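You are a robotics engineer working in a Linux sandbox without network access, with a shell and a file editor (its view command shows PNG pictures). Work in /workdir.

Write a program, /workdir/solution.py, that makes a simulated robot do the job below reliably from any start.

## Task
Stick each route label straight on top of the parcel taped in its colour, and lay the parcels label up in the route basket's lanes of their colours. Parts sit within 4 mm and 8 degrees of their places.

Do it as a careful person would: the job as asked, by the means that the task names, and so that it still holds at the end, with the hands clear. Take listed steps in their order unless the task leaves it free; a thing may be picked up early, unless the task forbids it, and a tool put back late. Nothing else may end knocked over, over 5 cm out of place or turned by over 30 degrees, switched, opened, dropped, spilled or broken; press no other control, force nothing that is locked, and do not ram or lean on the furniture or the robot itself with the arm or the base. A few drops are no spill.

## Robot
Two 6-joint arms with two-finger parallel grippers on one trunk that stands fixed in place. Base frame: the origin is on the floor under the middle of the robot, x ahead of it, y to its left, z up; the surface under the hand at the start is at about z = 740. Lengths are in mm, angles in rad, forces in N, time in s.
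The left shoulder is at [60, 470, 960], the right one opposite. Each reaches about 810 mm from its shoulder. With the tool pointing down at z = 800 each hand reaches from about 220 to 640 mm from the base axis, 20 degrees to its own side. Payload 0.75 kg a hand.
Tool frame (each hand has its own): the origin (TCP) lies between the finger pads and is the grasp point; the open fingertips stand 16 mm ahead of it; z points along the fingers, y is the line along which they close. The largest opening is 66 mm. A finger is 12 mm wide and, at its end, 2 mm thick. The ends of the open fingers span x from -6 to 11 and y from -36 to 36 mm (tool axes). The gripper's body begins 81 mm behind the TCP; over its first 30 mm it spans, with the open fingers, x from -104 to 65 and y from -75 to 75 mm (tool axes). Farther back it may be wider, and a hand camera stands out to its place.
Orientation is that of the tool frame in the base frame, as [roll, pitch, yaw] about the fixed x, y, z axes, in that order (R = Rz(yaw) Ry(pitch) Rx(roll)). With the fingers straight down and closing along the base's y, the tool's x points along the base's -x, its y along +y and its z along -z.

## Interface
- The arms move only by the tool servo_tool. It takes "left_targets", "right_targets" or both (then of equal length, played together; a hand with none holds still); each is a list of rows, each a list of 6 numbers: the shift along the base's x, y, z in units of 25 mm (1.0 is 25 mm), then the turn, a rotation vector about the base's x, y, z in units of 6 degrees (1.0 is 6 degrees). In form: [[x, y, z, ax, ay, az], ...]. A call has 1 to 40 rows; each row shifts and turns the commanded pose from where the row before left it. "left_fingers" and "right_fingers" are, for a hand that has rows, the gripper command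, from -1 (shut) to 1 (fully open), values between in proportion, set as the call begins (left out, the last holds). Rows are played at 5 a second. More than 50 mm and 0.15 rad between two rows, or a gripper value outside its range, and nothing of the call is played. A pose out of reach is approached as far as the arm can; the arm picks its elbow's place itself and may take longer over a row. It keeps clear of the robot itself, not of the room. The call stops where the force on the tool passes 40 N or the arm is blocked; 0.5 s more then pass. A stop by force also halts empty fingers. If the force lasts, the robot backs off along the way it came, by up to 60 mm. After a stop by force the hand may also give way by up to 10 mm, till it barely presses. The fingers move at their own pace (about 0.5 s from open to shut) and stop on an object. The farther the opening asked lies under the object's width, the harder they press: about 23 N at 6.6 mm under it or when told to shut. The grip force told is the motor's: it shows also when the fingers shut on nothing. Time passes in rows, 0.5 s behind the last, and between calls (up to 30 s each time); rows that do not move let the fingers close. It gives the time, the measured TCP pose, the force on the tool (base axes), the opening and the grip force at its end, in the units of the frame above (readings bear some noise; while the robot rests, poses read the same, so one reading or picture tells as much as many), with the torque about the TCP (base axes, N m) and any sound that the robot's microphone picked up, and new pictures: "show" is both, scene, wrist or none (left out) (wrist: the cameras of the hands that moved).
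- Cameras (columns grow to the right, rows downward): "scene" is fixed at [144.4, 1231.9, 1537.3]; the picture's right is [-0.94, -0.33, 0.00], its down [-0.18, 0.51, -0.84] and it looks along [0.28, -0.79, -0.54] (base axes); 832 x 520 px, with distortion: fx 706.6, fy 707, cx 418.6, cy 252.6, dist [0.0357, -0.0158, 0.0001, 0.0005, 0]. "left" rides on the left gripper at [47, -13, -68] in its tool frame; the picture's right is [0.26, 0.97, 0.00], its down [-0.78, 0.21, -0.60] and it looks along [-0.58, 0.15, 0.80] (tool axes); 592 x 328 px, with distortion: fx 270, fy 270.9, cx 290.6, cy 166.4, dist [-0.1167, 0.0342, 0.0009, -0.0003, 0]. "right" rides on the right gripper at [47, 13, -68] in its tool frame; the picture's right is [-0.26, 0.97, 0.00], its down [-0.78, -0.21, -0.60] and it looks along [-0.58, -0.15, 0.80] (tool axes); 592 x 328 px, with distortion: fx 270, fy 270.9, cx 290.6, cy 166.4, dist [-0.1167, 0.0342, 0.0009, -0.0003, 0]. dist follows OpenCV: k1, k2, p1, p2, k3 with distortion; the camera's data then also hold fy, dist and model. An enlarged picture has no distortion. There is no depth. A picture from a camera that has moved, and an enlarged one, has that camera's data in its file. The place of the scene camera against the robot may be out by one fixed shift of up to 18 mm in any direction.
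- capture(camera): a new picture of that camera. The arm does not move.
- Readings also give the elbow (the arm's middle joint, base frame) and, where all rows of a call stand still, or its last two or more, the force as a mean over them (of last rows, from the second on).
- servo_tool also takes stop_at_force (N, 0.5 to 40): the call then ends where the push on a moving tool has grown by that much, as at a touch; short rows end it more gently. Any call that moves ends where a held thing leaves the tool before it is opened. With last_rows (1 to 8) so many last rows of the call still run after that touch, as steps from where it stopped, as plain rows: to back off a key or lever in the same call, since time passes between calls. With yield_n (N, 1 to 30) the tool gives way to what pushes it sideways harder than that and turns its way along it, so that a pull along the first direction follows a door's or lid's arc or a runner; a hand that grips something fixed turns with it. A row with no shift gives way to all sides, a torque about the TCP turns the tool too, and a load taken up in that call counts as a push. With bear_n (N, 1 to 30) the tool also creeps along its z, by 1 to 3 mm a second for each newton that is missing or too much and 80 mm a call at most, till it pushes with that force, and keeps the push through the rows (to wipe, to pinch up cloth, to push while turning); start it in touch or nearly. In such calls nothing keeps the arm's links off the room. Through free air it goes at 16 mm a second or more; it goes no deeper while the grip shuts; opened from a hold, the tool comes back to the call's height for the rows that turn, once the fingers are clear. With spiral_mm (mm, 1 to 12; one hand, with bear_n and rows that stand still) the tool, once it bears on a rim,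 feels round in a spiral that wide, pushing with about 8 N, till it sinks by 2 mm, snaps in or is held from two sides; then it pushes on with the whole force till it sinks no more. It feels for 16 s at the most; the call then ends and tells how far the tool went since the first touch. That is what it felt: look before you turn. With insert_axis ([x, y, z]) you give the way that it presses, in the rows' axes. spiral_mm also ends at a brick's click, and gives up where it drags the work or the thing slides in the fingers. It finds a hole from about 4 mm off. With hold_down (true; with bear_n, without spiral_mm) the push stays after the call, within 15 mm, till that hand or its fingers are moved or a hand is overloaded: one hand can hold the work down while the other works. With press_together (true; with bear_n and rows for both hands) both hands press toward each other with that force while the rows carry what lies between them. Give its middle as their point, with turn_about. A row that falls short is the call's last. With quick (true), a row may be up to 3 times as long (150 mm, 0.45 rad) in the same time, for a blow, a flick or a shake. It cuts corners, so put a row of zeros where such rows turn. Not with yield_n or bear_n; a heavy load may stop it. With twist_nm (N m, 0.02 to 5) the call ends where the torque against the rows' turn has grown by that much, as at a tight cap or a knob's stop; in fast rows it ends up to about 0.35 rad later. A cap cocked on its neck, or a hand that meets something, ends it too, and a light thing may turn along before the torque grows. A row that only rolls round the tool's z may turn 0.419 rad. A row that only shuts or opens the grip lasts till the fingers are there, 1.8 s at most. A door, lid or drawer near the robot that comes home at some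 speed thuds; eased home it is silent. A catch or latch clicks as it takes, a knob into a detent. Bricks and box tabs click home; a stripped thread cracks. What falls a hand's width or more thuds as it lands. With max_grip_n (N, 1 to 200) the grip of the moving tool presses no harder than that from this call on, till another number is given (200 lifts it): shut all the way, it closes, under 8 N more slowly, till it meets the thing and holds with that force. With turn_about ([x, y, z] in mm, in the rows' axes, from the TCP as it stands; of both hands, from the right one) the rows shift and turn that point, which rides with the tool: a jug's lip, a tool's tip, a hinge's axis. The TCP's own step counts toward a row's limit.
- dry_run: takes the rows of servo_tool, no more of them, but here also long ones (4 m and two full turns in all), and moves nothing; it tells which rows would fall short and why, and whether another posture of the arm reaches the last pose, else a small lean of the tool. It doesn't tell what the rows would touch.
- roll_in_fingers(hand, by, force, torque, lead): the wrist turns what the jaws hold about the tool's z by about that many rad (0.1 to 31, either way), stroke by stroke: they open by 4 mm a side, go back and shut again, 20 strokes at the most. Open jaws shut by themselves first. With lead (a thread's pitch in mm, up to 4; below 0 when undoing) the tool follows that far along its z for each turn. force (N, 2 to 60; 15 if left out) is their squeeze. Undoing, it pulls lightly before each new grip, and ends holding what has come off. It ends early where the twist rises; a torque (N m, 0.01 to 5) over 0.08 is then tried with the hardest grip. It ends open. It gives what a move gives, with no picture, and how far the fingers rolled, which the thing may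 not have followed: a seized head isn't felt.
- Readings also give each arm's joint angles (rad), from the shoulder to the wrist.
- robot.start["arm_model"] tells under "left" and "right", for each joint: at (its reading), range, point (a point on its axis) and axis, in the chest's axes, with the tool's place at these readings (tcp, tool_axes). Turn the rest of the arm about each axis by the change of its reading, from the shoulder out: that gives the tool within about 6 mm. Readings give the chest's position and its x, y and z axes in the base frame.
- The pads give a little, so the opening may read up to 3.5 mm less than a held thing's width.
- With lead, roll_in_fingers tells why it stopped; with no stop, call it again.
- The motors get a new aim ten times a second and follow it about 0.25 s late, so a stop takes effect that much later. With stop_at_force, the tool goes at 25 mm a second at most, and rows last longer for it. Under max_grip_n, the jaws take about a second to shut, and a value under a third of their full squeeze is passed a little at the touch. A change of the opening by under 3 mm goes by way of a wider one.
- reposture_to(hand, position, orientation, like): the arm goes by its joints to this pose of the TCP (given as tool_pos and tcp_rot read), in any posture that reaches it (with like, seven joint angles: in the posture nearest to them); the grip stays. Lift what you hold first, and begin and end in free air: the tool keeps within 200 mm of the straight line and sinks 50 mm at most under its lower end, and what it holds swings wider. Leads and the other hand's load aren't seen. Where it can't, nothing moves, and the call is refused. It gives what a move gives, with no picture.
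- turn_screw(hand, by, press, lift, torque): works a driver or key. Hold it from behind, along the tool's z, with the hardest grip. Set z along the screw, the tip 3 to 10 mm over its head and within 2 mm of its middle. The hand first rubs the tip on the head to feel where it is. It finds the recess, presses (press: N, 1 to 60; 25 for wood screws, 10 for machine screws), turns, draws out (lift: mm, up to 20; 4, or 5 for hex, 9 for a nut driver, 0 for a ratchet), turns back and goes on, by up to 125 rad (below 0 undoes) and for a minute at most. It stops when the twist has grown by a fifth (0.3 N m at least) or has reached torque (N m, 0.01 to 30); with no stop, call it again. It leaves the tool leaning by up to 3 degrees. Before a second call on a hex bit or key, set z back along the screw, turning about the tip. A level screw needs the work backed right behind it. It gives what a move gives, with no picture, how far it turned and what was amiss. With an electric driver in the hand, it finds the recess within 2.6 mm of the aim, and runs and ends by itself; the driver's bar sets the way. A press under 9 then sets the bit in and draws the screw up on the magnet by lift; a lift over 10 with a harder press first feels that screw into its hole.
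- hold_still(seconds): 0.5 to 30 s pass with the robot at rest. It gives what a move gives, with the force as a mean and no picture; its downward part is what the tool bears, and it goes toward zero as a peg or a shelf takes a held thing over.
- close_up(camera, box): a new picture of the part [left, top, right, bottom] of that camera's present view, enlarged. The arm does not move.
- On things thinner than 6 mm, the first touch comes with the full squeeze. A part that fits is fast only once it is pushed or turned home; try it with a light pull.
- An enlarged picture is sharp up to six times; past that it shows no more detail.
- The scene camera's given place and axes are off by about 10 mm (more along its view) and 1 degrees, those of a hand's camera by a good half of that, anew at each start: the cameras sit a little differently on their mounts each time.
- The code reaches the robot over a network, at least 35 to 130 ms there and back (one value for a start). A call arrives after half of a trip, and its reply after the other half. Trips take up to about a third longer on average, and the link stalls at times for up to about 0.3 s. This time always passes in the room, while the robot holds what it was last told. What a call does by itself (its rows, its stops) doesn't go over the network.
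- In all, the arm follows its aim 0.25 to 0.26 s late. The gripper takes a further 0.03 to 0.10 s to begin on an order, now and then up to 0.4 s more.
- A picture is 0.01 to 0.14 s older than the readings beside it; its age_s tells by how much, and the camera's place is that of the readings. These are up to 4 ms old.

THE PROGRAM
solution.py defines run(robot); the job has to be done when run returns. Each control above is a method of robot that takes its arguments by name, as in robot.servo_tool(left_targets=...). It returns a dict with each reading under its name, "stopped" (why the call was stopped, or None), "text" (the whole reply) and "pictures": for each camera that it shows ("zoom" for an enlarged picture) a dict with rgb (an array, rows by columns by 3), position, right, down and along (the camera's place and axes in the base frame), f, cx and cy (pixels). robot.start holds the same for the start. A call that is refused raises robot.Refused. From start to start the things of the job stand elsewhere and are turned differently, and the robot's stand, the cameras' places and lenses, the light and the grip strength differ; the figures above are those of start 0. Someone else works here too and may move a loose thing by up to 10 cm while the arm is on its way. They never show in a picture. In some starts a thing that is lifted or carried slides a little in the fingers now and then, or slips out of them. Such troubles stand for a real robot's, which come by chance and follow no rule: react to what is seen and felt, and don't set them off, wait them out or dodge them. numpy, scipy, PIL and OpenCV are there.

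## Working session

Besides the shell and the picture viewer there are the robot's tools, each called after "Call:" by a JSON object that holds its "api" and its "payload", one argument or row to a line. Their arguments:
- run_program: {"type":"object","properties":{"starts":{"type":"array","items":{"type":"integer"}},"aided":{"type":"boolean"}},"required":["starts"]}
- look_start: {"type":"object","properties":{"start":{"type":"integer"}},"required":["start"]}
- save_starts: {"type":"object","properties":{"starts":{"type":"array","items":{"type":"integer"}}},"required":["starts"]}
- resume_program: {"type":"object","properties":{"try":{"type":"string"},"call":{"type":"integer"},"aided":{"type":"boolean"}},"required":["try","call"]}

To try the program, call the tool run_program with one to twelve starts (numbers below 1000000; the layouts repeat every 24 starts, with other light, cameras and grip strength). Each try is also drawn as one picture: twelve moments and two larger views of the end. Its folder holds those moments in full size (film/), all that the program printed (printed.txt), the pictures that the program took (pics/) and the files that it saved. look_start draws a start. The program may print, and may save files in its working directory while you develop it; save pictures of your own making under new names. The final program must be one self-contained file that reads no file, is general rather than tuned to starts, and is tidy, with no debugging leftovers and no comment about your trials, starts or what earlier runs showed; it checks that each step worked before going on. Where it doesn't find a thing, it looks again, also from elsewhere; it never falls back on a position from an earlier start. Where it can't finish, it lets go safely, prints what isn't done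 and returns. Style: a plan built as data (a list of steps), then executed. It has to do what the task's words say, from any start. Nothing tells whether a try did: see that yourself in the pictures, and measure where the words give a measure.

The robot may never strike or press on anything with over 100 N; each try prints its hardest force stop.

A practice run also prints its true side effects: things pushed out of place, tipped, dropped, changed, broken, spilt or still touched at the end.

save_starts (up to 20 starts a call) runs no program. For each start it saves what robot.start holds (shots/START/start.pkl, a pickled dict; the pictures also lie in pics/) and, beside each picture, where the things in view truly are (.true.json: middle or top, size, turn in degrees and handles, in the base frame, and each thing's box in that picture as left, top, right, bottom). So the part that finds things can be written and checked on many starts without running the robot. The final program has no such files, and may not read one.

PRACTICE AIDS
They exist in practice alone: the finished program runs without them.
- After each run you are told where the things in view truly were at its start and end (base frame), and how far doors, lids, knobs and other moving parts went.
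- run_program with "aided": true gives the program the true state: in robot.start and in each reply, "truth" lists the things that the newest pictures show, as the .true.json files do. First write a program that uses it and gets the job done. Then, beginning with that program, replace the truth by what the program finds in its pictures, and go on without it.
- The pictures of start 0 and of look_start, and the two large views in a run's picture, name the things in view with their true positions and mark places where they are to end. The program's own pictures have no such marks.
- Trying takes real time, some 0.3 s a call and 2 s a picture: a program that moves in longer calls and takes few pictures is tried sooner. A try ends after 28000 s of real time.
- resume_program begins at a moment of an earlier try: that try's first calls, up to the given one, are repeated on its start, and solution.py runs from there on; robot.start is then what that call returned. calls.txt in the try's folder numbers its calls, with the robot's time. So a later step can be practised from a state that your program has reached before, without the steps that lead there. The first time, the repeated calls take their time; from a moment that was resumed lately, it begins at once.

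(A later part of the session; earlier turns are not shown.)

View /workdir/tmp/a.png

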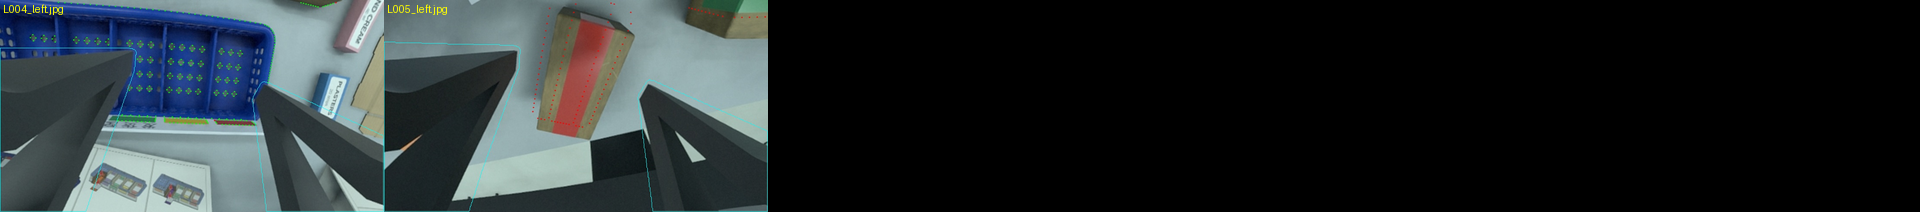

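```bash
cd /workdir; ls; ls dev src runs; wc -l src/*; cat src/a_geom.py src/b_vision.py
```

```text
dev
pics
runs
shots
solution.py
src
start0
tmp
dev:
b.sh
dbg.py
e1.py
e2.py
e3.py
e4.py
e5.py
e6.py
hook.py
kin.py
lib0.py
m.py
sub.py
t1.py
t10.py
t11.py
t12.py
t13.py
t14.py
t15.py
t16.py
t2.py
t3.py
t4.py
t5.py
t6.py
t7.py
t8.py
t9.py
x1.py
x2.py

runs:
002_start1
004_start3
005_start3
006_start3
007_start3
008_start3
009_start3
010_start3
011_start16
011_start2
011_start20
011_start22
011_start3
011_start6
012_start3
013_start3

src:
a_geom.py
b_vision.py
c_models.py
d_find.py
e_hands.py
f_job.py
  122 src/a_geom.py
  277 src/b_vision.py
  164 src/c_models.py
   59 src/d_find.py
  303 src/e_hands.py
  352 src/f_job.py
 1277 total
import copy
import functools
import itertools

import cv2
import numpy as np
from scipy.optimize import linear_sum_assignment
from scipy.spatial.distance import cdist
from scipy.spatial.transform import Rotation

# ---------------------------------------------------------------- the things of the job (mm)

TABLE = 740.0
PARCELS = {  # length, width, height; listed in the order of the leaflet
    "red": (108, 56, 50), "yellow": (104, 54, 42), "green": (110, 57, 56),
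    "purple": (106, 55, 46), "orange": (102, 56, 53)}
TAPE_WIDTH = 24.0
LABEL = (78.0, 46.0)
BAND = (18.8, 37.0, 21.0)   # a label's colour band: from x, to x, half width
LINER = 75.4                # height of the labels on their dispenser
LABEL_PITCH = 61.0
LANE_PITCH = 74.0
RIM, SIGN, FLOOR = 44.0, 94.0, 2.5   # heights of the basket's rim, sign and floor
PAINT = {
    "red": (205, 45, 40), "yellow": (225, 190, 35), "green": (40, 135, 65),
    "purple": (115, 55, 165), "orange": (230, 118, 35), "card": (145, 112, 66),
    "blue": (22, 38, 140), "white": (225, 228, 232), "liner": (172, 200, 220),
    "dark": (48, 52, 57), "table": (145, 148, 152)}
HUES = {  # hue and its tolerance (degrees), least colourfulness against the bench's grey
    "red": (0, 6, 0.5), "orange": (12, 6, 0.7), "yellow": (33, 10, 1.1), "green": (128, 14, 0.22),
    "purple": (268, 20, 0.3), "blue": (235, 10, 0.1)}

# ---------------------------------------------------------------- geometry

UP = np.array([0.0, 0.0, 1.0])
SIDE = {"left": 1, "right": -1}
TIP = 16.0   # from the TCP to the fingertips


def unit(v):
    v = np.asarray(v, float)
    return v / np.maximum(np.linalg.norm(v, axis=-1, keepdims=True), 1e-9)


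def frame(at=(0, 0, 0), turn=(0, 0, 0)):
    """A 4 x 4 pose from a place and a rotation vector in degrees."""
    T = np.eye(4)
    T[:3, :3] = Rotation.from_rotvec(turn, degrees=True).as_matrix()
    T[:3, 3] = at
    return T


def planar(x, y, z, yaw):
    return frame((x, y, z), (0, 0, yaw))


def apply(T, points):
    return np.asarray(points, float) @ T[:3, :3].T + T[:3, 3]


def inverse(T):
    return np.linalg.inv(T)


def yaw_of(T):
    return np.degrees(np.arctan2(T[1, 0], T[0, 0]))


def wrap(angle, period=360.0):
    return (angle + period / 2) % period - period / 2


def turn_of(R):
    return Rotation.from_matrix(R[:3, :3]).as_rotvec(degrees=True)


def nudged(T, step, pivot=None):
    """T turned by step[3:] (degrees, base axes) about the pivot and shifted by step[:3]."""
    pivot = T[:3, 3] if pivot is None else pivot
    return frame(pivot + step[:3], step[3:]) @ frame(-pivot) @ T


def shifted(T, by):
    return frame(by) @ T


def between(A, B):
    """The step for nudged() that takes pose A to pose B."""
    return np.r_[B[:3, 3] - A[:3, 3], turn_of(B[:3, :3] @ A[:3, :3].T)]


def pointing(at, heading, lean=0.0):
    """The tool with its fingers down, tipped by lean toward heading, closing across it."""
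    return planar(*at, heading) @ frame(turn=(0, -lean, 0)) @ frame(turn=(0, 180, 0))


def joints_for(hand, T, branch):
    """The joint angles for a tool pose and how far they stay from their limits (rad).
    branch is the sign of the wrist's bend."""
    side = -SIDE[hand]
    wrist = T[:3, 3] - 200 * T[:3, 2] - (60, 470 * SIDE[hand], 960)
    upper, fore, offset = np.hypot(59.5, 300), 300.0, np.arctan2(59.5, 300)
    bend = (wrist @ wrist - upper ** 2 - fore ** 2) / (2 * upper * fore)
    if abs(bend) >= 1:
        return None, 1 - abs(bend) - 0.2
    bend, waist = np.arccos(bend), np.arctan2(wrist[1], wrist[0])
    shoulder = (np.arctan2(np.hypot(*wrist[:2]), wrist[2]) - offset
                - np.arctan2(fore * np.sin(bend), upper + fore * np.cos(bend)))
    M = Rotation.from_euler("ZY", (waist, shoulder + bend + offset)).as_matrix().T @ T[:3, :3]
    roll = np.arctan2(branch * M[1, 2], branch * M[0, 2])
    pitch = branch * np.arccos(np.clip(M[2, 2], -1, 1))
    spin = np.arctan2(branch * M[2, 1], -branch * M[2, 0])
    q = np.array([side * waist, shoulder, 0, bend + offset, side * roll, pitch, side * spin])
    return q, min(1.22 - shoulder, bend - 0.2, 3.1 - q[3], 3.05 - abs(roll), 3.05 - abs(spin),
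                  2.19 - pitch, pitch + 1.83)


def box(x, y, z):
    """A solid from three (low, high) pairs."""
    return np.array([x, y, z], float).T


# ---------------------------------------------------------------- pictures

def features(rgb):
    """Log brightness and two log colour ratios: their steps ignore gain and colour cast."""
    r, g, b = np.moveaxis(np.log(np.asarray(rgb, np.float32) + 12), -1, 0)
    return np.stack([(r + g + b) / 3, r - g, (r + g) / 2 - b], -1)


def contrast(inside, outside, brightness=0.0):
    """Weights that score the feature step from one paint to another as 1."""
    step = features(PAINT[inside]) - features(PAINT[outside])
    weights = step * (brightness, 1, 1)
    return weights / (weights @ step)


class View:
    """One picture with its camera. pose has the picture's right, down and along as axes."""

    def __init__(self, picture):
        self.rgb = picture["rgb"]
        self.size = np.array(self.rgb.shape[1::-1])
        self.image = cv2.GaussianBlur(features(self.rgb), (0, 0), 0.8)
        self.focal = np.array([picture["f"], picture.get("fy", picture["f"])])
        self.centre = np.array([picture["cx"], picture["cy"]])
        self.dist = np.asarray(picture.get("dist", np.zeros(5)), float)
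        self.pose = frame(picture["position"])
        axes = np.column_stack([picture[k] for k in ("right", "down", "along")])
        self.pose[:3, :3] = Rotation.from_matrix(axes).as_matrix()
        self.pivot = self.pose[:3, 3].copy()
        self.doubt = np.array([12, 12, 12, 1, 1, 1], float)
        self.hidden = np.zeros(self.rgb.shape[:2], np.uint8)

    def project(self, points):
        """Pixels and depths of points."""
        c = (points - self.pose[:3, 3]) @ self.pose[:3, :3]
        depth = np.maximum(c[..., 2], 1.0)
        x, y = c[..., 0] / depth, c[..., 1] / depth
        if self.dist.any():
            k1, k2, p1, p2 = self.dist[:4]
            r2 = np.minimum(x * x + y * y, 4.0)
            gain = 1 + k1 * r2 + k2 * r2 * r2
            x, y = (x * gain + 2 * p1 * x * y + p2 * (r2 + 2 * x * x),
                    y * gain + 2 * p2 * x * y + p1 * (r2 + 2 * y * y))
        return np.stack([x, y], -1) * self.focal + self.centre, depth

    def onto_level(self, pixels, z):
        """Where the rays through pixels meet the level z."""
        flat = (np.asarray(pixels, float) - self.centre) / self.focal
        flat = cv2.undistortPoints(flat.reshape(-1, 1, 2), np.eye(3), self.dist).reshape(-1, 2)
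        rays = np.c_[flat, np.ones(len(flat))] @ self.pose[:3, :3].T
        eye = self.pose[:3, 3]
        return eye + rays * ((z - eye[2]) / np.minimum(rays[:, 2:], -1e-3))

    def shows(self, pixels):
        inside = ((pixels > 3) & (pixels < self.size - 4)).all(-1)
        at = np.clip(pixels, 0, self.size - 1).astype(int)
        return inside & (self.hidden[at[..., 1], at[..., 0]] == 0)

    def sample(self, pixels):
        """Features at an (n, m, 2) array of pixels."""
        return cv2.remap(self.image, pixels.astype(np.float32), None, cv2.INTER_LINEAR,
                         borderMode=cv2.BORDER_REPLICATE)

    def hide(self, points, margin=3):
        """Mark the outline of a convex body as hidden."""
        pixels, depth = self.project(points)
        if (depth > 8).sum() >= 3:
            hull = cv2.convexHull(np.clip(pixels[depth > 8], -4000, 4000).astype(np.int32))
            cv2.fillConvexPoly(self.hidden, hull, 1)
            cv2.polylines(self.hidden, [hull], True, 1, 2 * margin + 1)

    def tints(self):
        """Hue, saturation and value in linear light, balanced on the grey parts of the picture.
        Glare on the tape adds white, which changes neither hue nor saturation times value."""
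        linear = (cv2.GaussianBlur(self.rgb.astype(np.float32), (0, 0), 0.7) / 255) ** 2.2
        light = self.image[..., 0]
        grey = (np.linalg.norm(self.image[..., 1:], axis=-1) < 0.3) & (light > np.median(light))
        white = np.median(linear[grey], axis=0) if grey.any() else np.float32(0.25)
        return cv2.cvtColor(linear / white, cv2.COLOR_RGB2HSV)

    def painted(self, paint, pixel=None):
        """Which pixels, or whether one, has a paint. Yellow has the hue of card, but is purer
        or stronger."""
        tints = self.tints if pixel is None else self.tints[round(pixel[1]), round(pixel[0])]
        (hue, tolerance, least), (h, s, v) = HUES[paint], np.moveaxis(tints, -1, 0)
        strong = (s * v > least) | ((s > 0.93) & (s * v > least / 2))
        return (np.abs(wrap(h - hue)) < tolerance) & strong & (s > 0.25)

    def blobs(self, paint):
        """The pixels of each patch of a paint, the largest first."""
        mask = (self.painted(paint) & (self.hidden == 0)).astype(np.uint8)
        mask = cv2.morphologyEx(mask, cv2.MORPH_OPEN, np.ones((2, 2)))
        count, marks, stats, _ = cv2.connectedComponentsWithStats(mask)
        order = sorted(range(1, count), key=lambda i: -stats[i, cv2.CC_STAT_AREA])
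        return [np.argwhere(marks == i)[:, ::-1] for i in order[:12] if stats[i, cv2.CC_STAT_AREA] >= 8]


# ---------------------------------------------------------------- shapes as coloured edges

def edge(a, b, out, weights, faces=(), radius=0.0, room=4.0, spacing=5.0, fine=False):
    """Samples along an edge from a to b. out points from its inside paint to its outside one;
    room is how wide both paints are at least. With one face normal the edge shows while that
    face does; with two it is an outline, rounded by radius, and shows while just one of them
    does. Fine edges repeat too closely to be sought from afar."""
    a, b = np.asarray(a, float), np.asarray(b, float)
    count = max(1, round(np.linalg.norm(b - a) / spacing))
    normals = list(faces) + [(0, 0, 0)] * (2 - len(faces))
    row = np.r_[unit(b - a), unit(out), weights, normals[0], normals[1], radius, room, fine]
    return np.c_[a + np.outer((np.arange(count) + 0.5) / count, b - a), np.tile(row, (count, 1))]


def patch(middle, half_u, half_v, weights, trim=0.85, **options):
    """The four edges of a painted rectangle that faces along half_u x half_v."""
    middle, u, v = (np.asarray(p, float) for p in (middle, half_u, half_v))
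    return [edge(middle + a - trim * b, middle + a + trim * b, a, weights,
                 [unit(np.cross(u, v))], **options) for a, b in ((u, v), (-u, v), (v, u), (-v, u))]


class Thing:
    """A rigid shape: its pose, how unsure that is (mm, degrees), its edges, its solids, and
    marks (paint, point) by whose colours it is told from its like."""

    def __init__(self, name, pose, edges=(), solids=(), marks=(), doubt=(30, 30, 0, 0, 0, 10)):
        self.name, self.pose, self.solids, self.marks = name, pose, list(solids), list(marks)
        self.edges = np.vstack([np.zeros((0, 21)), *edges])
        self.doubt = np.array(doubt, float)
        self.match, self.found, self.sought = 0.0, 0, 0

    @property
    def at(self):
        return self.pose[:3, 3]

    def hides(self, eye, points, pose=None):
        """Which of the points lie behind this thing, seen from the eye."""
        back = inverse(self.pose if pose is None else pose)
        eye, rays = apply(back, eye), (points - eye) @ back[:3, :3].T
        rays = np.where(np.abs(rays) < 1e-6, 1e-6, rays)
        hidden = np.zeros(len(points), bool)
        for solid in self.solids:
            cuts = (solid[:, None] - eye) / rays
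            enter, leave = cuts.min(0).max(-1), cuts.max(0).min(-1)
            hidden |= (enter < leave) & (leave > 0) & ((1 - enter) * np.linalg.norm(rays, axis=-1) > 11)
        return hidden

    def rate(self, hits, across, fine):
        """Note how many edge samples were found, and their share along the weaker direction."""
        self.found, self.sought = int(hits.sum()), len(hits)
        share, endwise = self.found / max(self.sought, 1), np.abs(across @ self.pose[:3, 1]) < 0.6
        self.match = min((hits[group].sum() + 4 * share) / (group.sum() + 4)
                         for group in (endwise & ~fine, ~endwise & ~fine))

    def has_its_colours(self, view, others=()):
        points = apply(self.pose, [point for _, point in self.marks])
        pixels = view.project(points)[0]
        seen = view.shows(pixels)
        for other in [self, *others]:
            seen &= ~other.hides(view.pose[:3, 3], points)
        right = [view.painted(paint, pixel) for (paint, _), pixel, ok in zip(self.marks, pixels, seen) if ok]
        return len(right) > 0 and np.mean(right) > 0.45

    def outline(self, view, others=(), pose=None):
        """The edge samples that face the camera: points, outward directions across the line
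        of sight, weights, room and fineness."""
        pose = self.pose if pose is None else pose
        eye, e = apply(inverse(pose), view.pose[:3, 3]), self.edges
        sight = unit(eye - e[:, :3])
        first, second = (sight * e[:, 12:15]).sum(1), (sight * e[:, 15:18]).sum(1)
        seen = np.where(e[:, 15:18].any(1), first * second < 0,
                        (first > 0.2) | ~e[:, 12:15].any(1))
        across = np.cross(e[:, 3:6], sight)
        seen &= np.linalg.norm(across, axis=1) > 0.3
        across = unit(across) * np.sign((across * e[:, 6:9]).sum(1))[:, None]
        points = apply(pose, e[:, :3] + across * e[:, 18:19])
        seen &= ~self.hides(view.pose[:3, 3], points, pose)
        for other in others:
            if other.name != self.name:
                seen &= ~other.hides(view.pose[:3, 3], points)
        slant = np.where(e[:, 18] > 0, 1.0, np.abs((across * e[:, 6:9]).sum(1)))
        return (points[seen], across[seen] @ pose[:3, :3].T, e[seen, 9:12], (e[:, 19] * slant)[seen],
                e[seen, 20] > 0)


def moved(edges, T):
    e = np.vstack(edges).copy()
    e[:, :3] = apply(T, e[:, :3])
    for k in (3, 6, 12, 15):
        e[:, k:k + 3] = e[:, k:k + 3] @ T[:3, :3].T
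    return e


# ---------------------------------------------------------------- fitting shapes to a picture

def search(view, thing, reach, turns, others=(), step=4.0):
    """Move a thing to the level shift and the turn (a yaw or a rotation vector) at which its
    edges match the picture best."""
    grid = np.arange(-round(reach / step), round(reach / step) + 1) * step
    shifts = np.array([(x, y, 0) for x in grid for y in grid if np.hypot(x, y) <= reach + 1])
    best, best_pose = 0.0, thing.pose
    for turn in turns:
        pose = nudged(thing.pose, np.r_[0, 0, 0, turn * (UP if np.ndim(turn) == 0 else 1)])
        points, across, weights, _, fine = thing.outline(view, others, pose)
        pick = np.flatnonzero(~fine & (view.shows(view.project(points)[0]) | (reach > 60)))
        stride = len(pick) // 160 + 1
        pick = pick[::stride]
        if not len(pick):
            continue
        inner, outer = (view.project(shifts[:, None] + points[pick] + k * 0.8 * step * across[pick])[0]
                        for k in (-1, 1))
        scores = ((view.sample(inner) - view.sample(outer)) * weights[pick]).sum(-1)
        total = stride * (np.clip(scores, -0.5, 0.8) * (view.shows(inner) & view.shows(outer))).sum(1)
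        if total.max() > best:
            best, best_pose = total.max(), shifted(pose, shifts[total.argmax()])
    thing.pose = best_pose


def find_edges(view, thing, others, reach):
    """Look across each visible edge sample, reach mm to either side. Gives the samples' points,
    outward directions, fineness and scales (pixels a mm), and the offsets found (mm or nan)."""
    points, across, weights, room, fine = thing.outline(view, others)
    pixels, depth = view.project(points)
    normals = view.project(points + across)[0] - pixels
    keep = view.shows(pixels) & (depth > 20) & ~(fine & (reach > 3.5))
    points, across, weights, room, fine, pixels, normals = (
        a[keep] for a in (points, across, weights, room, fine, pixels, normals))
    scale = np.linalg.norm(normals, axis=1)
    if not len(points):
        return points, across, fine, scale, scale
    span = np.maximum(reach * scale, 2.5)
    ticks = np.linspace(-1, 1, 41)
    line = pixels[:, None] + unit(normals)[:, None] * np.outer(span, ticks)[..., None]
    gap = unit(normals) * np.clip(np.minimum(0.5 * room * scale, 0.2 * span), 1.3, None)[:, None]
    inner, outer = line - gap[:, None], line + gap[:, None]
    score = ((view.sample(inner) - view.sample(outer)) * weights[:, None]).sum(-1)
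    score *= view.shows(inner) & view.shows(outer)
    peak = (np.clip(score, 0, None) * np.exp(-0.7 * ticks ** 2)).argmax(1)
    rows = np.arange(len(peak))
    strength = score[rows, peak]
    near = np.abs(ticks - ticks[peak, None]) * span[:, None] <= 2 * np.linalg.norm(gap, axis=1)[:, None]
    mass = np.clip(score - 0.6 * strength[:, None], 0, None) * near
    offset = (mass * ticks).sum(1) / np.maximum(mass.sum(1), 1e-9) * span / scale
    offset[(strength < 0.22) | (np.abs(ticks[peak]) == 1)] = np.nan
    return points, across, fine, scale, offset


def fit(view, things, others=(), reaches=(7, 5, 3.5, 2.5, 2, 2)):
    """Adjust the camera and the things together, each within its doubt, so that the things'
    edges lie on those of the picture. Each thing gets the share and count of edges matched."""
    bodies = [view, *things]
    doubts = np.concatenate([body.doubt for body in bodies])
    free, total = doubts > 0, np.zeros(len(doubts))
    for reach in reaches:
        rows, offsets, noises = [np.zeros((0, len(doubts)))], [np.zeros(0)], [np.zeros(0)]
        for k, thing in enumerate(things, 1):
            points, across, fine, scale, offset = find_edges(view, thing, [*things, *others], reach)
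            noise = np.hypot(0.35, 0.5 / scale)
            thing.rate(np.abs(offset) < 2.5 * noise, across, fine)
            got = ~np.isnan(offset)
            points, across, row = points[got], across[got], np.zeros((got.sum(), len(doubts)))
            for index, sign, pivot in ((0, -1, view.pivot), (k, 1, thing.at)):
                row[:, 6 * index:6 * index + 6] = sign * np.c_[across, np.radians(np.cross(points - pivot, across))]
            rows.append(row), offsets.append(offset[got]), noises.append(noise[got])
        J, offset, noise = np.vstack(rows)[:, free], np.concatenate(offsets), np.concatenate(noises)
        prior, step = 1 / doubts[free] ** 2, np.zeros(free.sum())
        for tolerance in np.geomspace(reach, 0.25 * reach, 5):
            miss = (offset - J @ step) / np.maximum(tolerance, 1.5 * noise)
            weight = 1 / (1 + miss ** 2) ** 2 / (2.5 * np.maximum(noise, 0.12 * reach)) ** 2
            normal = J.T @ (J * weight[:, None]) + np.diag(prior)
            step = np.linalg.solve(normal, J.T @ (weight * offset) - prior * total[free])
        steps = np.zeros(len(doubts))
        steps[free] = step
        total += steps
        view.pose = nudged(view.pose, steps[:6], view.pivot)
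        view.pivot = view.pivot + steps[:3]
        for k, thing in enumerate(things, 1):
            thing.pose = nudged(thing.pose, steps[6 * k:6 * k + 6])
```

```bash
cd /workdir; cat src/c_models.py src/d_find.py
```

```text
# ---------------------------------------------------------------- the shapes of the job

def band_edges(colour):
    """A label's colour band, in the label's frame: x runs from the tab toward the band."""
    start, end, half = BAND
    return patch(((start + end) / 2, 0, 0), ((end - start) / 2, 0, 0), (0, half, 0),
                 contrast(colour, "white", 0.3), room=2.5, spacing=4)


def make_label(colour, pose, flat_from=-LABEL[0] / 2):
    """A label on a parcel, as far as it lies flat."""
    x, y, white = LABEL[0] / 2, LABEL[1] / 2, contrast("white", "card", 1.0)
    edges = band_edges(colour) + [edge((flat_from + 2, s * y, 0), (x - 2, s * y, 0), (0, s, 0), white,
                                       [UP], room=2, spacing=4, fine=True) for s in (1, -1)]
    edges += [edge((end, 2 - y, 0), (end, y - 2, 0), (end, 0, 0), white, [UP], room=2, spacing=4, fine=True)
              for end in (x, -x) if end >= flat_from]
    return Thing(colour + " label", pose, edges, [box((-x, x), (-y, y), (-0.2, 0))],
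                 [(colour, (28, k, 0)) for k in (-14, -7, 0, 7, 14)])


def make_parcel(colour, pose, covered=False, label=None):
    """A parcel about the middle of its top, x along its tape. A label may cover the tape; label
    is its pose on the parcel once that is known."""
    length, width, height = PARCELS[colour]
    radius, tape, bare = 2.0, TAPE_WIDTH / 2, 44 * covered
    half, middle = np.array([length, width, height]) / 2 - radius, np.array([0, 0, -height / 2])
    card, axes, edges = contrast("card", "table"), np.eye(3), []
    for along, (i, j) in ((0, (1, 2)), (1, (0, 2)), (2, (0, 1))):
        for si, sj in itertools.product((1, -1), repeat=2):
            faces = (si * axes[i], sj * axes[j])
            line, reach = middle + half * (faces[0] + faces[1]), half[along] - 2
            spans = [(-reach, -tape - 2), (tape + 2, reach)] if along == 1 and sj > 0 else [(-reach, reach)]
            edges += [edge(line + a * axes[along], line + b * axes[along], faces[0] + faces[1], card,
                           faces, radius, 3.5 if covered else 5, 3 if along == 1 else 5) for a, b in spans]
    for sx in (1, -1):
        edges.append(edge((sx * half[0], 2 - tape, -radius), (sx * half[0], tape - 2, -radius), (sx, 0, 1),
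                          contrast(colour, "table"), [(sx, 0, 0), UP], radius, 5, 3))
    weights = contrast(colour, "card", 1.0 if colour in ("yellow", "orange") else 0.3)
    marks = [(colour, (x, 0, 0)) for x in np.linspace(-47, 47, 11) if abs(x) >= bare]
    for sx, sy in itertools.product((1, -1), repeat=2):
        x, y = sx * length / 2, sy * tape
        edges.append(edge((sx * bare, y, 0), (x - 2 * sx, y, 0), (0, sy, 0), weights, [UP], room=8))
        edges.append(edge((x, y, -3), (x, y, -0.55 * height), (0, sy, 0), weights, [(sx, 0, 0)], room=8))
    if label is not None:
        stuck = make_label(colour, label)
        edges.append(moved([stuck.edges], label))
        marks += [(colour, apply(label, point)) for _, point in stuck.marks]
    solid = box((-length / 2, length / 2), (-width / 2, width / 2), (-height, 0))
    return Thing(colour, pose, edges, [solid], marks)


def lane_offset(colour):
    return (2 - list(PARCELS).index(colour)) * LANE_PITCH


def make_basket(pose):
    """The basket about the middle of its underside, x toward its sign."""
    edges, blue, dividers = [], contrast("blue", "table"), np.arange(-1.5, 2) * LANE_PITCH
    corner = [(54 + 20 * np.cos(a), 176.4 + 20 * np.sin(a)) for a in np.radians([0, 30, 60, 90])]
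    for sx, sy in itertools.product((1, -1), repeat=2):
        ring = np.array([(74, 0), *corner, (0, 196.4)]) * (sx, sy)
        for a, b in zip(ring, ring[1:]):
            out = unit(np.cross((*(b - a), 0), UP)) * sx * sy
            edges.append(edge((*a, 38.7), (*b, 38.7), out, blue, [UP, out - 0.35 * UP], 4.4, room=8,
                              spacing=8 if a[0] == b[0] else 4))
        edges.append(edge((62 * sx, 0, 1), (62 * sx, 170 * sy, 1), (sx, 0, -1), blue,
                          [(sx, 0, -0.35)], room=8, spacing=12, fine=True))
    for x, z, out, face in ((67.5, RIM, (-1, 0, -1), (-1, 0, 0)), (67.5, SIGN, (-1, 0, 1), (1, 0, 0))):
        edges.append(edge((x, -170, z), (x, 170, z), out, contrast("white", "blue"), [face], spacing=12))
    for colour in PARCELS:
        edges += patch((67.5, lane_offset(colour), 58.5), (0, 0, 9.9), (0, 30.5, 0),
                       contrast(colour, "white", 0.3))
    for x, y in itertools.product(np.arange(-3, 4, 2) * 11.63, np.arange(-10, 11) * 16.31):
        if np.abs(y - dividers).min() > 7:
            edges += patch((x, y, 2), (4.4, 0, 0), (0, 4, 0), contrast("table", "blue"), room=3,
                           spacing=9, fine=True)
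    walls = [box((-78, -64), (-200, 200), (0, RIM)), box((64, 78), (-200, 200), (0, RIM)),
             box((-78, 78), (-200, -186), (0, RIM)), box((-78, 78), (186, 200), (0, RIM)),
             box((67, 72), (-192, 192), (0, SIGN))]
    return Thing("basket", pose, edges, walls + [box((-66, 66), (y - 2, y + 2), (0, 30)) for y in dividers],
                 [("blue", (-73, y, RIM - 1)) for y in range(-160, 161, 40)])


def make_dispenser(pose, slots):
    """The dispenser about the middle of its row of labels, x away from their tabs.
    slots tells how far along y the label of each colour lies."""
    dark, liner = contrast("dark", "table", 1.0) * (1, 0, 0), contrast("liner", "dark", 1.0)
    tab, back, half = contrast("white", "table", 1.0), -LABEL[0] / 2, LABEL[1] / 2
    edges = []
    for colour, y in slots.items():
        edges += [moved(band_edges(colour), frame((0, y, 0))),
                  edge((back, y - half + 2, 0), (back, y + half - 2, 0), (-1, 0, 0), tab, [UP], room=2.5)]
        edges += [edge((back + 2, y + s * half, 0), (-16, y + s * half, 0), (0, s, 0), tab, [UP], room=2)
                  for s in (1, -1)]
    for y in np.arange(-150, 151, 5):
        if all(abs(y - slot) > half + 2 for slot in slots.values()):
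            edges.append(edge((-7, y - 2, 0), (-7, y + 2, 0), (-1, 0, 0), liner, [UP], fine=True))
    edges += [edge((80, -150, 0), (80, 150, 0), (1, 0, 0), liner, [UP], room=3, spacing=10, fine=True),
              edge((-14, -150, -LINER), (-14, 150, -LINER), (-1, 0, -1), dark, [(-1, 0, 0)], spacing=12)]
    for s in (1, -1):
        edges += [edge((-5, 152 * s, 0), (78, 152 * s, 0), (0, s, 0), liner, [UP], room=3, spacing=10),
                  edge((-12, 155 * s, -LINER), (82, 155 * s, -LINER), (0, s, -1), dark, [(0, s, 0)], spacing=12)]
        edges += [edge((x, 155 * s, 3 - LINER), (x, 155 * s, -4), (out, s, 0), dark,
                       [(out, 0, 0), (0, s, 0)], spacing=10) for x, out in ((-14, -1), (84, 1))]
    tabs = [box((back, -14), (y - half, y + half), (-1, 0)) for y in slots.values()]
    dispenser = Thing("dispenser", pose, edges, [box((-14, 84), (-155, 155), (-LINER, -1)), *tabs],
                      [(colour, (28, y, 0)) for colour, y in slots.items()])
    dispenser.slots = slots
    return dispenser


def make_fingers(width):
    """The edges of both fingers that the hand's own camera sees, in the tool frame."""
    edges, dark = [], contrast("dark", "table", 1.0) * (1, 0, 0)
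    for s in (1, -1):
        outer, inner = np.array([7.3, s * (width / 2 + 2.5), TIP]), np.array([-2.3, s * width / 2, TIP])
        for start, slope, out in ((outer, np.array([0.21, 0.42 * s, -1]), (1, s, 0)),
                                  (inner, np.array([-0.35, 0.09 * s, -1]), (-1, -s, 0))):
            edges.append(edge(start + 1.5 * slope, start + 28 * slope, out, dark, spacing=1.5, room=3))
        edges.append(edge(inner + (1, 0, 0), inner + (8, 0, 0), (0, -s, 0.1), dark, spacing=0.8, room=3))
    return Thing("fingers", np.eye(4), edges, doubt=np.zeros(6))


def finger_section(width, side, back):
    """The corners of a finger's cross-section, so far back from its tip."""
    xs = (max(-2.3 - 0.38 * back, -30), min(7.3 + 0.25 * back, 27))
    ys = (width / 2, width / 2 + min(2.5 + 0.43 * back, 30))
    return np.array([(x, side * y, TIP - back) for x in xs for y in ys])


HAND_BODY = [box((-43, 27), (-75, 75), (-97, -73)), box((-120, -30), (-22, 22), (-135, -93)),
             box((27, 65), (-30, 30), (-100, -68)), box((-35, 35), (-35, 35), (-230, -97))]


@functools.lru_cache(maxsize=None)
def hand_points(width):
    """Points all over a hand with its fingers that far open, in the tool frame."""
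    points = []
    for side, back in itertools.product((1, -1), [0, 5, 10, 16, 23, 31, 40, 50, 62, 75]):
        corners = finger_section(width, side, back)
        points += [corners, (corners[:2] + corners[2:]) / 2]
    for low, high in HAND_BODY:
        grid = np.array(list(itertools.product(
            *(np.linspace(a, b, int((b - a) / 16) + 2) for a, b in zip(low, high)))))
        points.append(grid[((grid == low) | (grid == high)).sum(1) >= 2])
    return np.vstack(points)


def solid_points(solid, spacing=12.0):
    """Points along the edges of a solid."""
    grid = np.array(list(itertools.product(
        *(np.linspace(a, b, int((b - a) / spacing) + 2) for a, b in solid.T))))
    return grid[((grid == solid[0]) | (grid == solid[1])).sum(1) >= 2]


def clearance(points, things):
    """How near the points come to any of the things (mm; below 0 inside one)."""
    least = 1000.0
    for thing in things:
        local = apply(inverse(thing.pose), points)
        for low, high in thing.solids:
            gaps = np.maximum(low - local, local - high)
            least = min(least, (np.linalg.norm(np.maximum(gaps, 0), axis=1) + np.minimum(gaps.max(1), 0)).min())
    return least
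# ---------------------------------------------------------------- finding things anywhere in a picture

def on_bench(point):
    return 150 < point[0] < 850 and abs(point[1]) < 800


def spread_of(points):
    """The middle, the long way (degrees) and the length of level points."""
    middle, sides, turn = cv2.minAreaRect(points[:, :2].astype(np.float32))
    return np.array(middle), turn + 90 * (sides[1] > sides[0]), max(sides)


def parcel_guesses(view, colour):
    level = TABLE + PARCELS[colour][2]
    for blob in view.blobs(colour):
        middle, yaw, length = spread_of(view.onto_level(blob, level))
        if on_bench(middle) and 35 < length < 230:
            yield make_parcel(colour, planar(*middle, level, yaw)), 36, np.arange(-30, 31, 7.5)


def basket_guesses(view):
    for blob in view.blobs("blue")[:2]:
        middle, yaw, length = spread_of(view.onto_level(blob, TABLE + 30))
        if on_bench(middle) and length > 200:
            for turn, end in itertools.product((90, -90), (1, -1)):
                pose = planar(*middle, TABLE, yaw + turn) @ frame((0, end * (length / 2 - 200), 0))
                yield make_basket(pose), 40, np.arange(-12, 13, 2)


def dispenser_guesses(view):
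    """Rows of five evenly spaced spots, one of each colour."""
    spots = [np.array([view.onto_level(blob, TABLE + LINER).mean(0) for blob in view.blobs(colour)])
             for colour in PARCELS]
    if not all(len(found) for found in spots):
        return
    offsets, rows = np.arange(2, -3, -1) * LABEL_PITCH, []
    for a, b in itertools.permutations(np.vstack(spots), 2):
        if a[1] > b[1] and on_bench(a) and abs(np.linalg.norm(a - b) - 4 * LABEL_PITCH) < 24:
            misses = np.array([cdist(found, np.linspace(a, b, 5)).min(0) for found in spots])
            order = linear_sum_assignment(misses)
            pose = planar(*(a + b) / 2, np.degrees(np.arctan2(b[0] - a[0], a[1] - b[1])))
            rows.append((misses[order].max(), pose @ frame((-np.mean(BAND[:2]), 0, 0)), offsets[order[1]]))
    for miss, pose, slots in sorted(rows, key=lambda row: row[0])[:3]:
        if miss < 16:
            yield make_dispenser(pose, dict(zip(PARCELS, slots))), 12, (-3, 0, 3)


def best_guess(view, guesses, others=()):
    """The guess that fits the picture best, if it fits well. The camera is left as it was."""
    fitted = []
    for thing, reach, turns in guesses:
        search(view, thing, reach, turns, others)
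        seen_from = copy.copy(view)
        fit(seen_from, [thing], others)
        if thing.match > 0.55 and thing.found >= 35 and thing.has_its_colours(seen_from, others):
            place = view.onto_level([seen_from.project(thing.at)[0]], thing.at[2])[0]
            thing.pose = shifted(thing.pose, place - thing.at)
            fitted.append(thing)
    return max(fitted, key=lambda thing: thing.match * thing.found, default=None)
```

```bash
cd /workdir; cat src/e_hands.py
```

```text
# ---------------------------------------------------------------- cameras and hands

class Trouble(Exception):
    """A step did not work out."""


class Eye:
    """A camera. error leads from its pose as read to its pose on the map of the bench."""

    def __init__(self, bench, name):
        self.bench, self.robot, self.name = bench, bench.robot, name
        self.error, self.lens = np.zeros(6), np.eye(4)
        self.doubt = np.array([10, 10, 10, 0.8, 0.8, 0.8])
        self.load = None

    @property
    def read(self):
        return frame(self.robot.start["pictures"]["scene"]["position"])

    @property
    def pose(self):
        return nudged(self.read, self.error)

    def view(self, part=None):
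        """A new picture, or an enlarged part, placed on the map and with the arms masked out."""
        reply = (self.robot.capture(camera=self.name) if part is None
                 else self.robot.close_up(camera=self.name, box=part))
        view = View(reply["pictures"][self.name if part is None else "zoom"])
        view.mount = self.lens @ inverse(self.read) @ view.pose
        view.pose, view.pivot, view.doubt = self.pose @ view.mount, self.pose[:3, 3], self.doubt
        for hand in self.bench.hands:
            for hull in hand.hulls(fingers_only=hand is self):
                view.hide(hull)
        return view

    def adopt(self, view):
        """Take over where a fitted picture says that the camera is."""
        self.error = between(self.read, view.pose @ inverse(view.mount))
        self.doubt = np.array([3, 3, 3, 0.2, 0.2, 0.2])


class Hand(Eye):
    """An arm with its gripper and camera. load is the thing it holds, at grasp in its frame."""
    LOST = np.array([14, 14, 10, 3, 3, 2.5])
    SURE = np.array([4, 4, 3, 1.2, 1.2, 1.2])

    def __init__(self, bench, name):
        super().__init__(bench, name)
        self.doubt, self.grasp, self.sure_at = self.LOST, np.eye(4), None

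    def sense(self, what):
        return self.bench.reading[f"{self.name}_{what}"]

    @property
    def read(self):
        pose = frame(self.sense("tool_pos"))
        pose[:3, :3] = Rotation.from_euler("xyz", self.sense("tcp_rot")).as_matrix()
        return pose

    @property
    def width(self):
        return self.sense("width")

    def hulls(self, fingers_only):
        """The convex parts of the hand and arm, as points on the map."""
        parts = [np.vstack([finger_section(self.width, side, back) for back in backs])
                 for side in (1, -1) for backs in ((0, 20, 45), (45, 55, 65, 75, 90))]
        if fingers_only:
            return [apply(self.pose, part) for part in parts]
        parts = [apply(self.pose, part) for part in parts + [solid_points(s, 80) for s in HAND_BODY]]
        joints = [(60, 470 * SIDE[self.name], 900), self.sense("elbow"), apply(self.pose, (0, 0, -200))]
        cube = solid_points(box((-38, 38), (-38, 38), (-38, 38)), 80)
        return parts + [np.vstack([cube + a, cube + b]) for a, b in zip(joints, joints[1:])]

    def calibrate(self):
        """Find how the camera sits on the hand from where it sees the fingers."""
        view = self.view()
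        view.hidden[:] = 0
        mount, fits = inverse(self.lens) @ view.mount, []
        for depth in range(-12, 13, 4):
            fingers, trial = make_fingers(self.width), copy.copy(view)
            fingers.pose, trial.pose = shifted(inverse(mount), (0, 0, depth)), np.eye(4)
            search(trial, fingers, 18, [0], step=1.5)
            trial.pose, fingers.pose = inverse(fingers.pose), np.eye(4)
            trial.pivot, trial.doubt = trial.pose[:3, 3].copy(), np.array([30, 30, 30, 0.6, 0.6, 0.6])
            fit(trial, [fingers], reaches=(3, 2, 1.5, 1, 1))
            fits.append((fingers.found, fingers.match, trial.pose))
        _, match, pose = max(fits, key=lambda entry: entry[0])
        if match > 0.7:
            self.lens = pose @ inverse(mount)
        return match > 0.7

    def view(self, part=None):
        near = self.sure_at is not None and (np.abs(between(self.sure_at, self.read)) < (80, 80, 80, 16, 16, 16)).all()
        self.doubt = self.SURE if near else self.LOST
        return super().view(part)

    def adopt(self, view):
        super().adopt(view)
        self.sure_at = self.read
        self.carry()

    def carry(self):
        if self.load:
            self.load.pose = self.pose @ self.grasp

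    def margin(self, pose, branch=1):
        """How far the joints stay from their limits at a pose of the map."""
        return joints_for(self.name, nudged(pose, -self.error), branch)[1]

    def body(self):
        """Points all over the hand and what it holds, in the tool frame."""
        held = [apply(self.grasp, solid_points(solid)) for solid in self.load.solids] if self.load else []
        return np.vstack([hand_points(round(self.width)), *held])

    def servo(self, rows, **options):
        """Play rows of mm and degrees; tells whether they were cut short."""
        for first in range(0, len(rows), 40):
            targets = (np.array(rows[first:first + 40]) / (25, 25, 25, 6, 6, 6)).tolist()
            self.bench.reading = self.robot.servo_tool(**{f"{self.name}_targets": targets}, **options)
            self.carry()
            if self.bench.reading["stopped"]:
                return True
        return False

    def move(self, *poses, pace=36.0, **options):
        """Go straight through the poses at pace mm a row; tells whether it was cut short."""
        rows = []
        for a, b in zip((self.pose, *poses), poses):
            step = between(a, b)
            count = int(max(np.linalg.norm(step[:3]), 5 * np.linalg.norm(step[3:])) / pace) + 1
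            rows += [step / count] * count
        return self.servo(rows, **options)

    def reach(self, *poses, pace=36.0, within=1.0):
        """Move, then make up for what the soft joints fell short."""
        for _ in range(3):
            if self.move(*poses, pace=pace):
                raise Trouble(f"the {self.name} hand was stopped on its way")
            poses, rest = poses[-1:], between(self.pose, poses[-1])
            if np.linalg.norm(rest[:3]) < within and np.linalg.norm(rest[3:]) < within:
                return

    def set_width(self, width, rows=3):
        self.servo([np.zeros(6)] * rows, **{f"{self.name}_fingers": float(np.clip(width / 33 - 1, -1, 1))})

    def way_is_free(self, goal, branch):
        """Whether the straight way to a pose is clear of things and smooth for the joints."""
        step, joints, body = between(self.pose, goal), np.array(self.sense("joint angles")), self.body()
        count = int(max(np.linalg.norm(step[:3]) / 20, np.linalg.norm(step[3:]) / 5)) + 1
        obstacles = self.bench.obstacles(self.load)
        needed = min(20, *(clearance(apply(end, body), obstacles) - 1 for end in (self.pose, goal)))
        for k in range(1, count + 1):
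            pose = nudged(self.pose, step * k / count)
            following, margin = joints_for(self.name, nudged(pose, -self.error), branch)
            if (margin < 0 or np.abs(following - joints).max() > 0.4
                    or clearance(apply(pose, body), obstacles) < needed):
                return False
            joints = following
        return True

    def raised(self, pose, above):
        """The pose, lifted till hand and load are that far above the tallest thing."""
        lowest = apply(pose, self.body())[:, 2].min()
        return shifted(pose, UP * max(0, TABLE + SIGN + above - lowest))

    def travel(self, goal, branch=1, within=3.0):
        """Go to a pose: straight if the way is free, else over the top of everything."""
        if not self.way_is_free(goal, branch):
            self.reach(self.raised(self.pose, 25), within=10)
            high = self.raised(goal, 25)
            if not self.way_is_free(high, branch):
                self.reach(self.raised(self.pose, 60), within=10)
                high = self.raised(goal, 60)
                self.reposture(high, branch)
            self.reach(high, within=10)
        self.reach(goal, within=within)

    def reposture(self, pose, branch):
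        pose = nudged(pose, -self.error)
        joints = joints_for(self.name, pose, branch)[0]
        if joints is None:
            raise Trouble(f"a place is out of the {self.name} hand's reach")
        self.bench.reading = self.robot.reposture_to(
            hand=self.name, position=pose[:3, 3].tolist(), like=joints.tolist(),
            orientation=Rotation.from_matrix(pose[:3, :3]).as_euler("xyz").tolist())
        self.carry()


# ---------------------------------------------------------------- the map of the bench

KNOWN = np.array([1.5, 1.5, 0, 0, 0, 1.2])
TILTS = [np.array(turn) for turn in itertools.product((0, -3, 3), repeat=3)]


class Bench:
    """Where everything is, kept up to date from the pictures."""

    def __init__(self, robot):
        self.robot, self.reading, self.things, self.anchored = robot, robot.start, {}, False
        self.scene = Eye(self, "scene")
        self.hands = self.left, self.right = Hand(self, "left"), Hand(self, "right")

    def standing(self):
        return [thing for thing in self.things.values() if all(thing is not hand.load for hand in self.hands)]

    def obstacles(self, *besides):
        """What a hand has to keep clear of. A leaflet leans behind the basket."""
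        things = [thing for thing in self.standing() if thing not in besides]
        if "basket" in self.things:
            behind = frame(self.things["basket"].at + (95, 0, 0), (0, 22, 0))
            things.append(Thing("leaflet", behind, solids=[box((0, 200), (-400, 300), (-50, 290))]))
        return things

    def register(self, eye, view):
        """Fit the camera to the things of the map; gives those that were seen in their places."""
        loads = [hand.load for hand in self.hands if hand.load]
        things = [thing for thing in self.standing()
                  if view.shows(view.project(thing.outline(view, loads)[0])[0]).sum() >= 15]
        trial, reaches = copy.copy(view), (5, 3.5, 2.5, 2, 2)
        if things and view.doubt[0] > 5:
            pivot = frame(view.pivot)
            together = Thing("all", pivot, [moved([t.edges], inverse(pivot) @ t.pose) for t in things])
            search(view, together, 40 if self.anchored else 60, TILTS if eye is not self.scene else [0], loads, step=5)
            trial.pose = pivot @ inverse(together.pose) @ view.pose
            trial.pivot = (trial.pose @ inverse(view.mount))[:3, 3]
            reaches = (12, 9, 7, *reaches)
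        before = [thing.pose for thing in things]
        fit(trial, things, loads, reaches)
        for thing, pose in zip(things, before):
            thing.pose = pose
        seen = [thing for thing in things if thing.match > 0.5 and thing.found >= 12]
        if sum(thing.found for thing in seen) < 35:
            return []
        view.pose, view.pivot = trial.pose, trial.pivot
        fit(view, seen, loads + [thing for thing in things if thing not in seen], (3.5, 2.5, 2, 2))
        return seen

    def guesses(self, view, name):
        """Where a thing may be in a picture: about its last place first, then by its colour."""
        if name in self.things:
            for reach in (36, 120):
                thing = copy.copy(self.things[name])
                thing.doubt = np.array([30, 30, 0, 0, 0, 10.0])
                yield [(thing, reach, np.arange(-3, 4) * (7.5 if name in PARCELS else 3))]
        if name in PARCELS:
            yield parcel_guesses(view, name)
        else:
            yield basket_guesses(view) if name == "basket" else dispenser_guesses(view)

    def look(self, eye, *names, part=None):
        """Take a picture and update the map from it; gives the named things that were not seen."""
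        view = eye.view(part)
        if eye.load and eye.load.name in PARCELS:
            self.check_load(eye, view)
        seen = self.register(eye, view)
        for name in names:
            if self.things.get(name) in seen:
                continue
            for guesses in self.guesses(view, name):
                thing = best_guess(view, guesses, seen)
                if thing:
                    self.things[name] = thing
                    seen.append(thing)
                    break
        if any(thing.doubt[0] > KNOWN[0] for thing in seen):
            fit(view, seen, [hand.load for hand in self.hands if hand.load])
        for thing in seen:
            thing.doubt = KNOWN
        if seen:
            eye.adopt(view)
        if len(seen) > 1 and eye is not self.scene and not self.anchored:
            self.anchor(-eye.error[:3] * (1, 1, 0), eye)
        self.last_view, self.last_seen = view, seen
        return [name for name in names if self.things.get(name) not in seen]

    def remake(self, thing):
        """Put a new shape of a thing on the map."""
        thing.doubt = KNOWN
        self.things[thing.name] = thing

    def anchor(self, shift, hand):
        """Shift the map, which came from the far scene camera, to where a hand finds things."""
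        for thing in self.things.values():
            thing.pose = shifted(thing.pose, shift)
        for eye in (self.scene, hand):
            eye.error[:3] += shift
        self.anchored = True

    def see(self, eye, *names):
        missed = self.look(eye, *names)
        if missed:
            raise Trouble(f"the {eye.name} camera does not see the {missed[0]} where it was")

    def check_load(self, hand, view):
        """Measure how a parcel sits in the fingers."""
        parcel, still = copy.copy(hand.load), copy.copy(view)
        still.doubt, parcel.doubt = np.zeros(6), np.array([5, 5, 4, 3, 3, 3.0])
        fit(still, [parcel])
        if parcel.match > 0.5:
            hand.grasp = inverse(hand.pose) @ parcel.pose
            hand.carry()
        return parcel.match > 0.5
```

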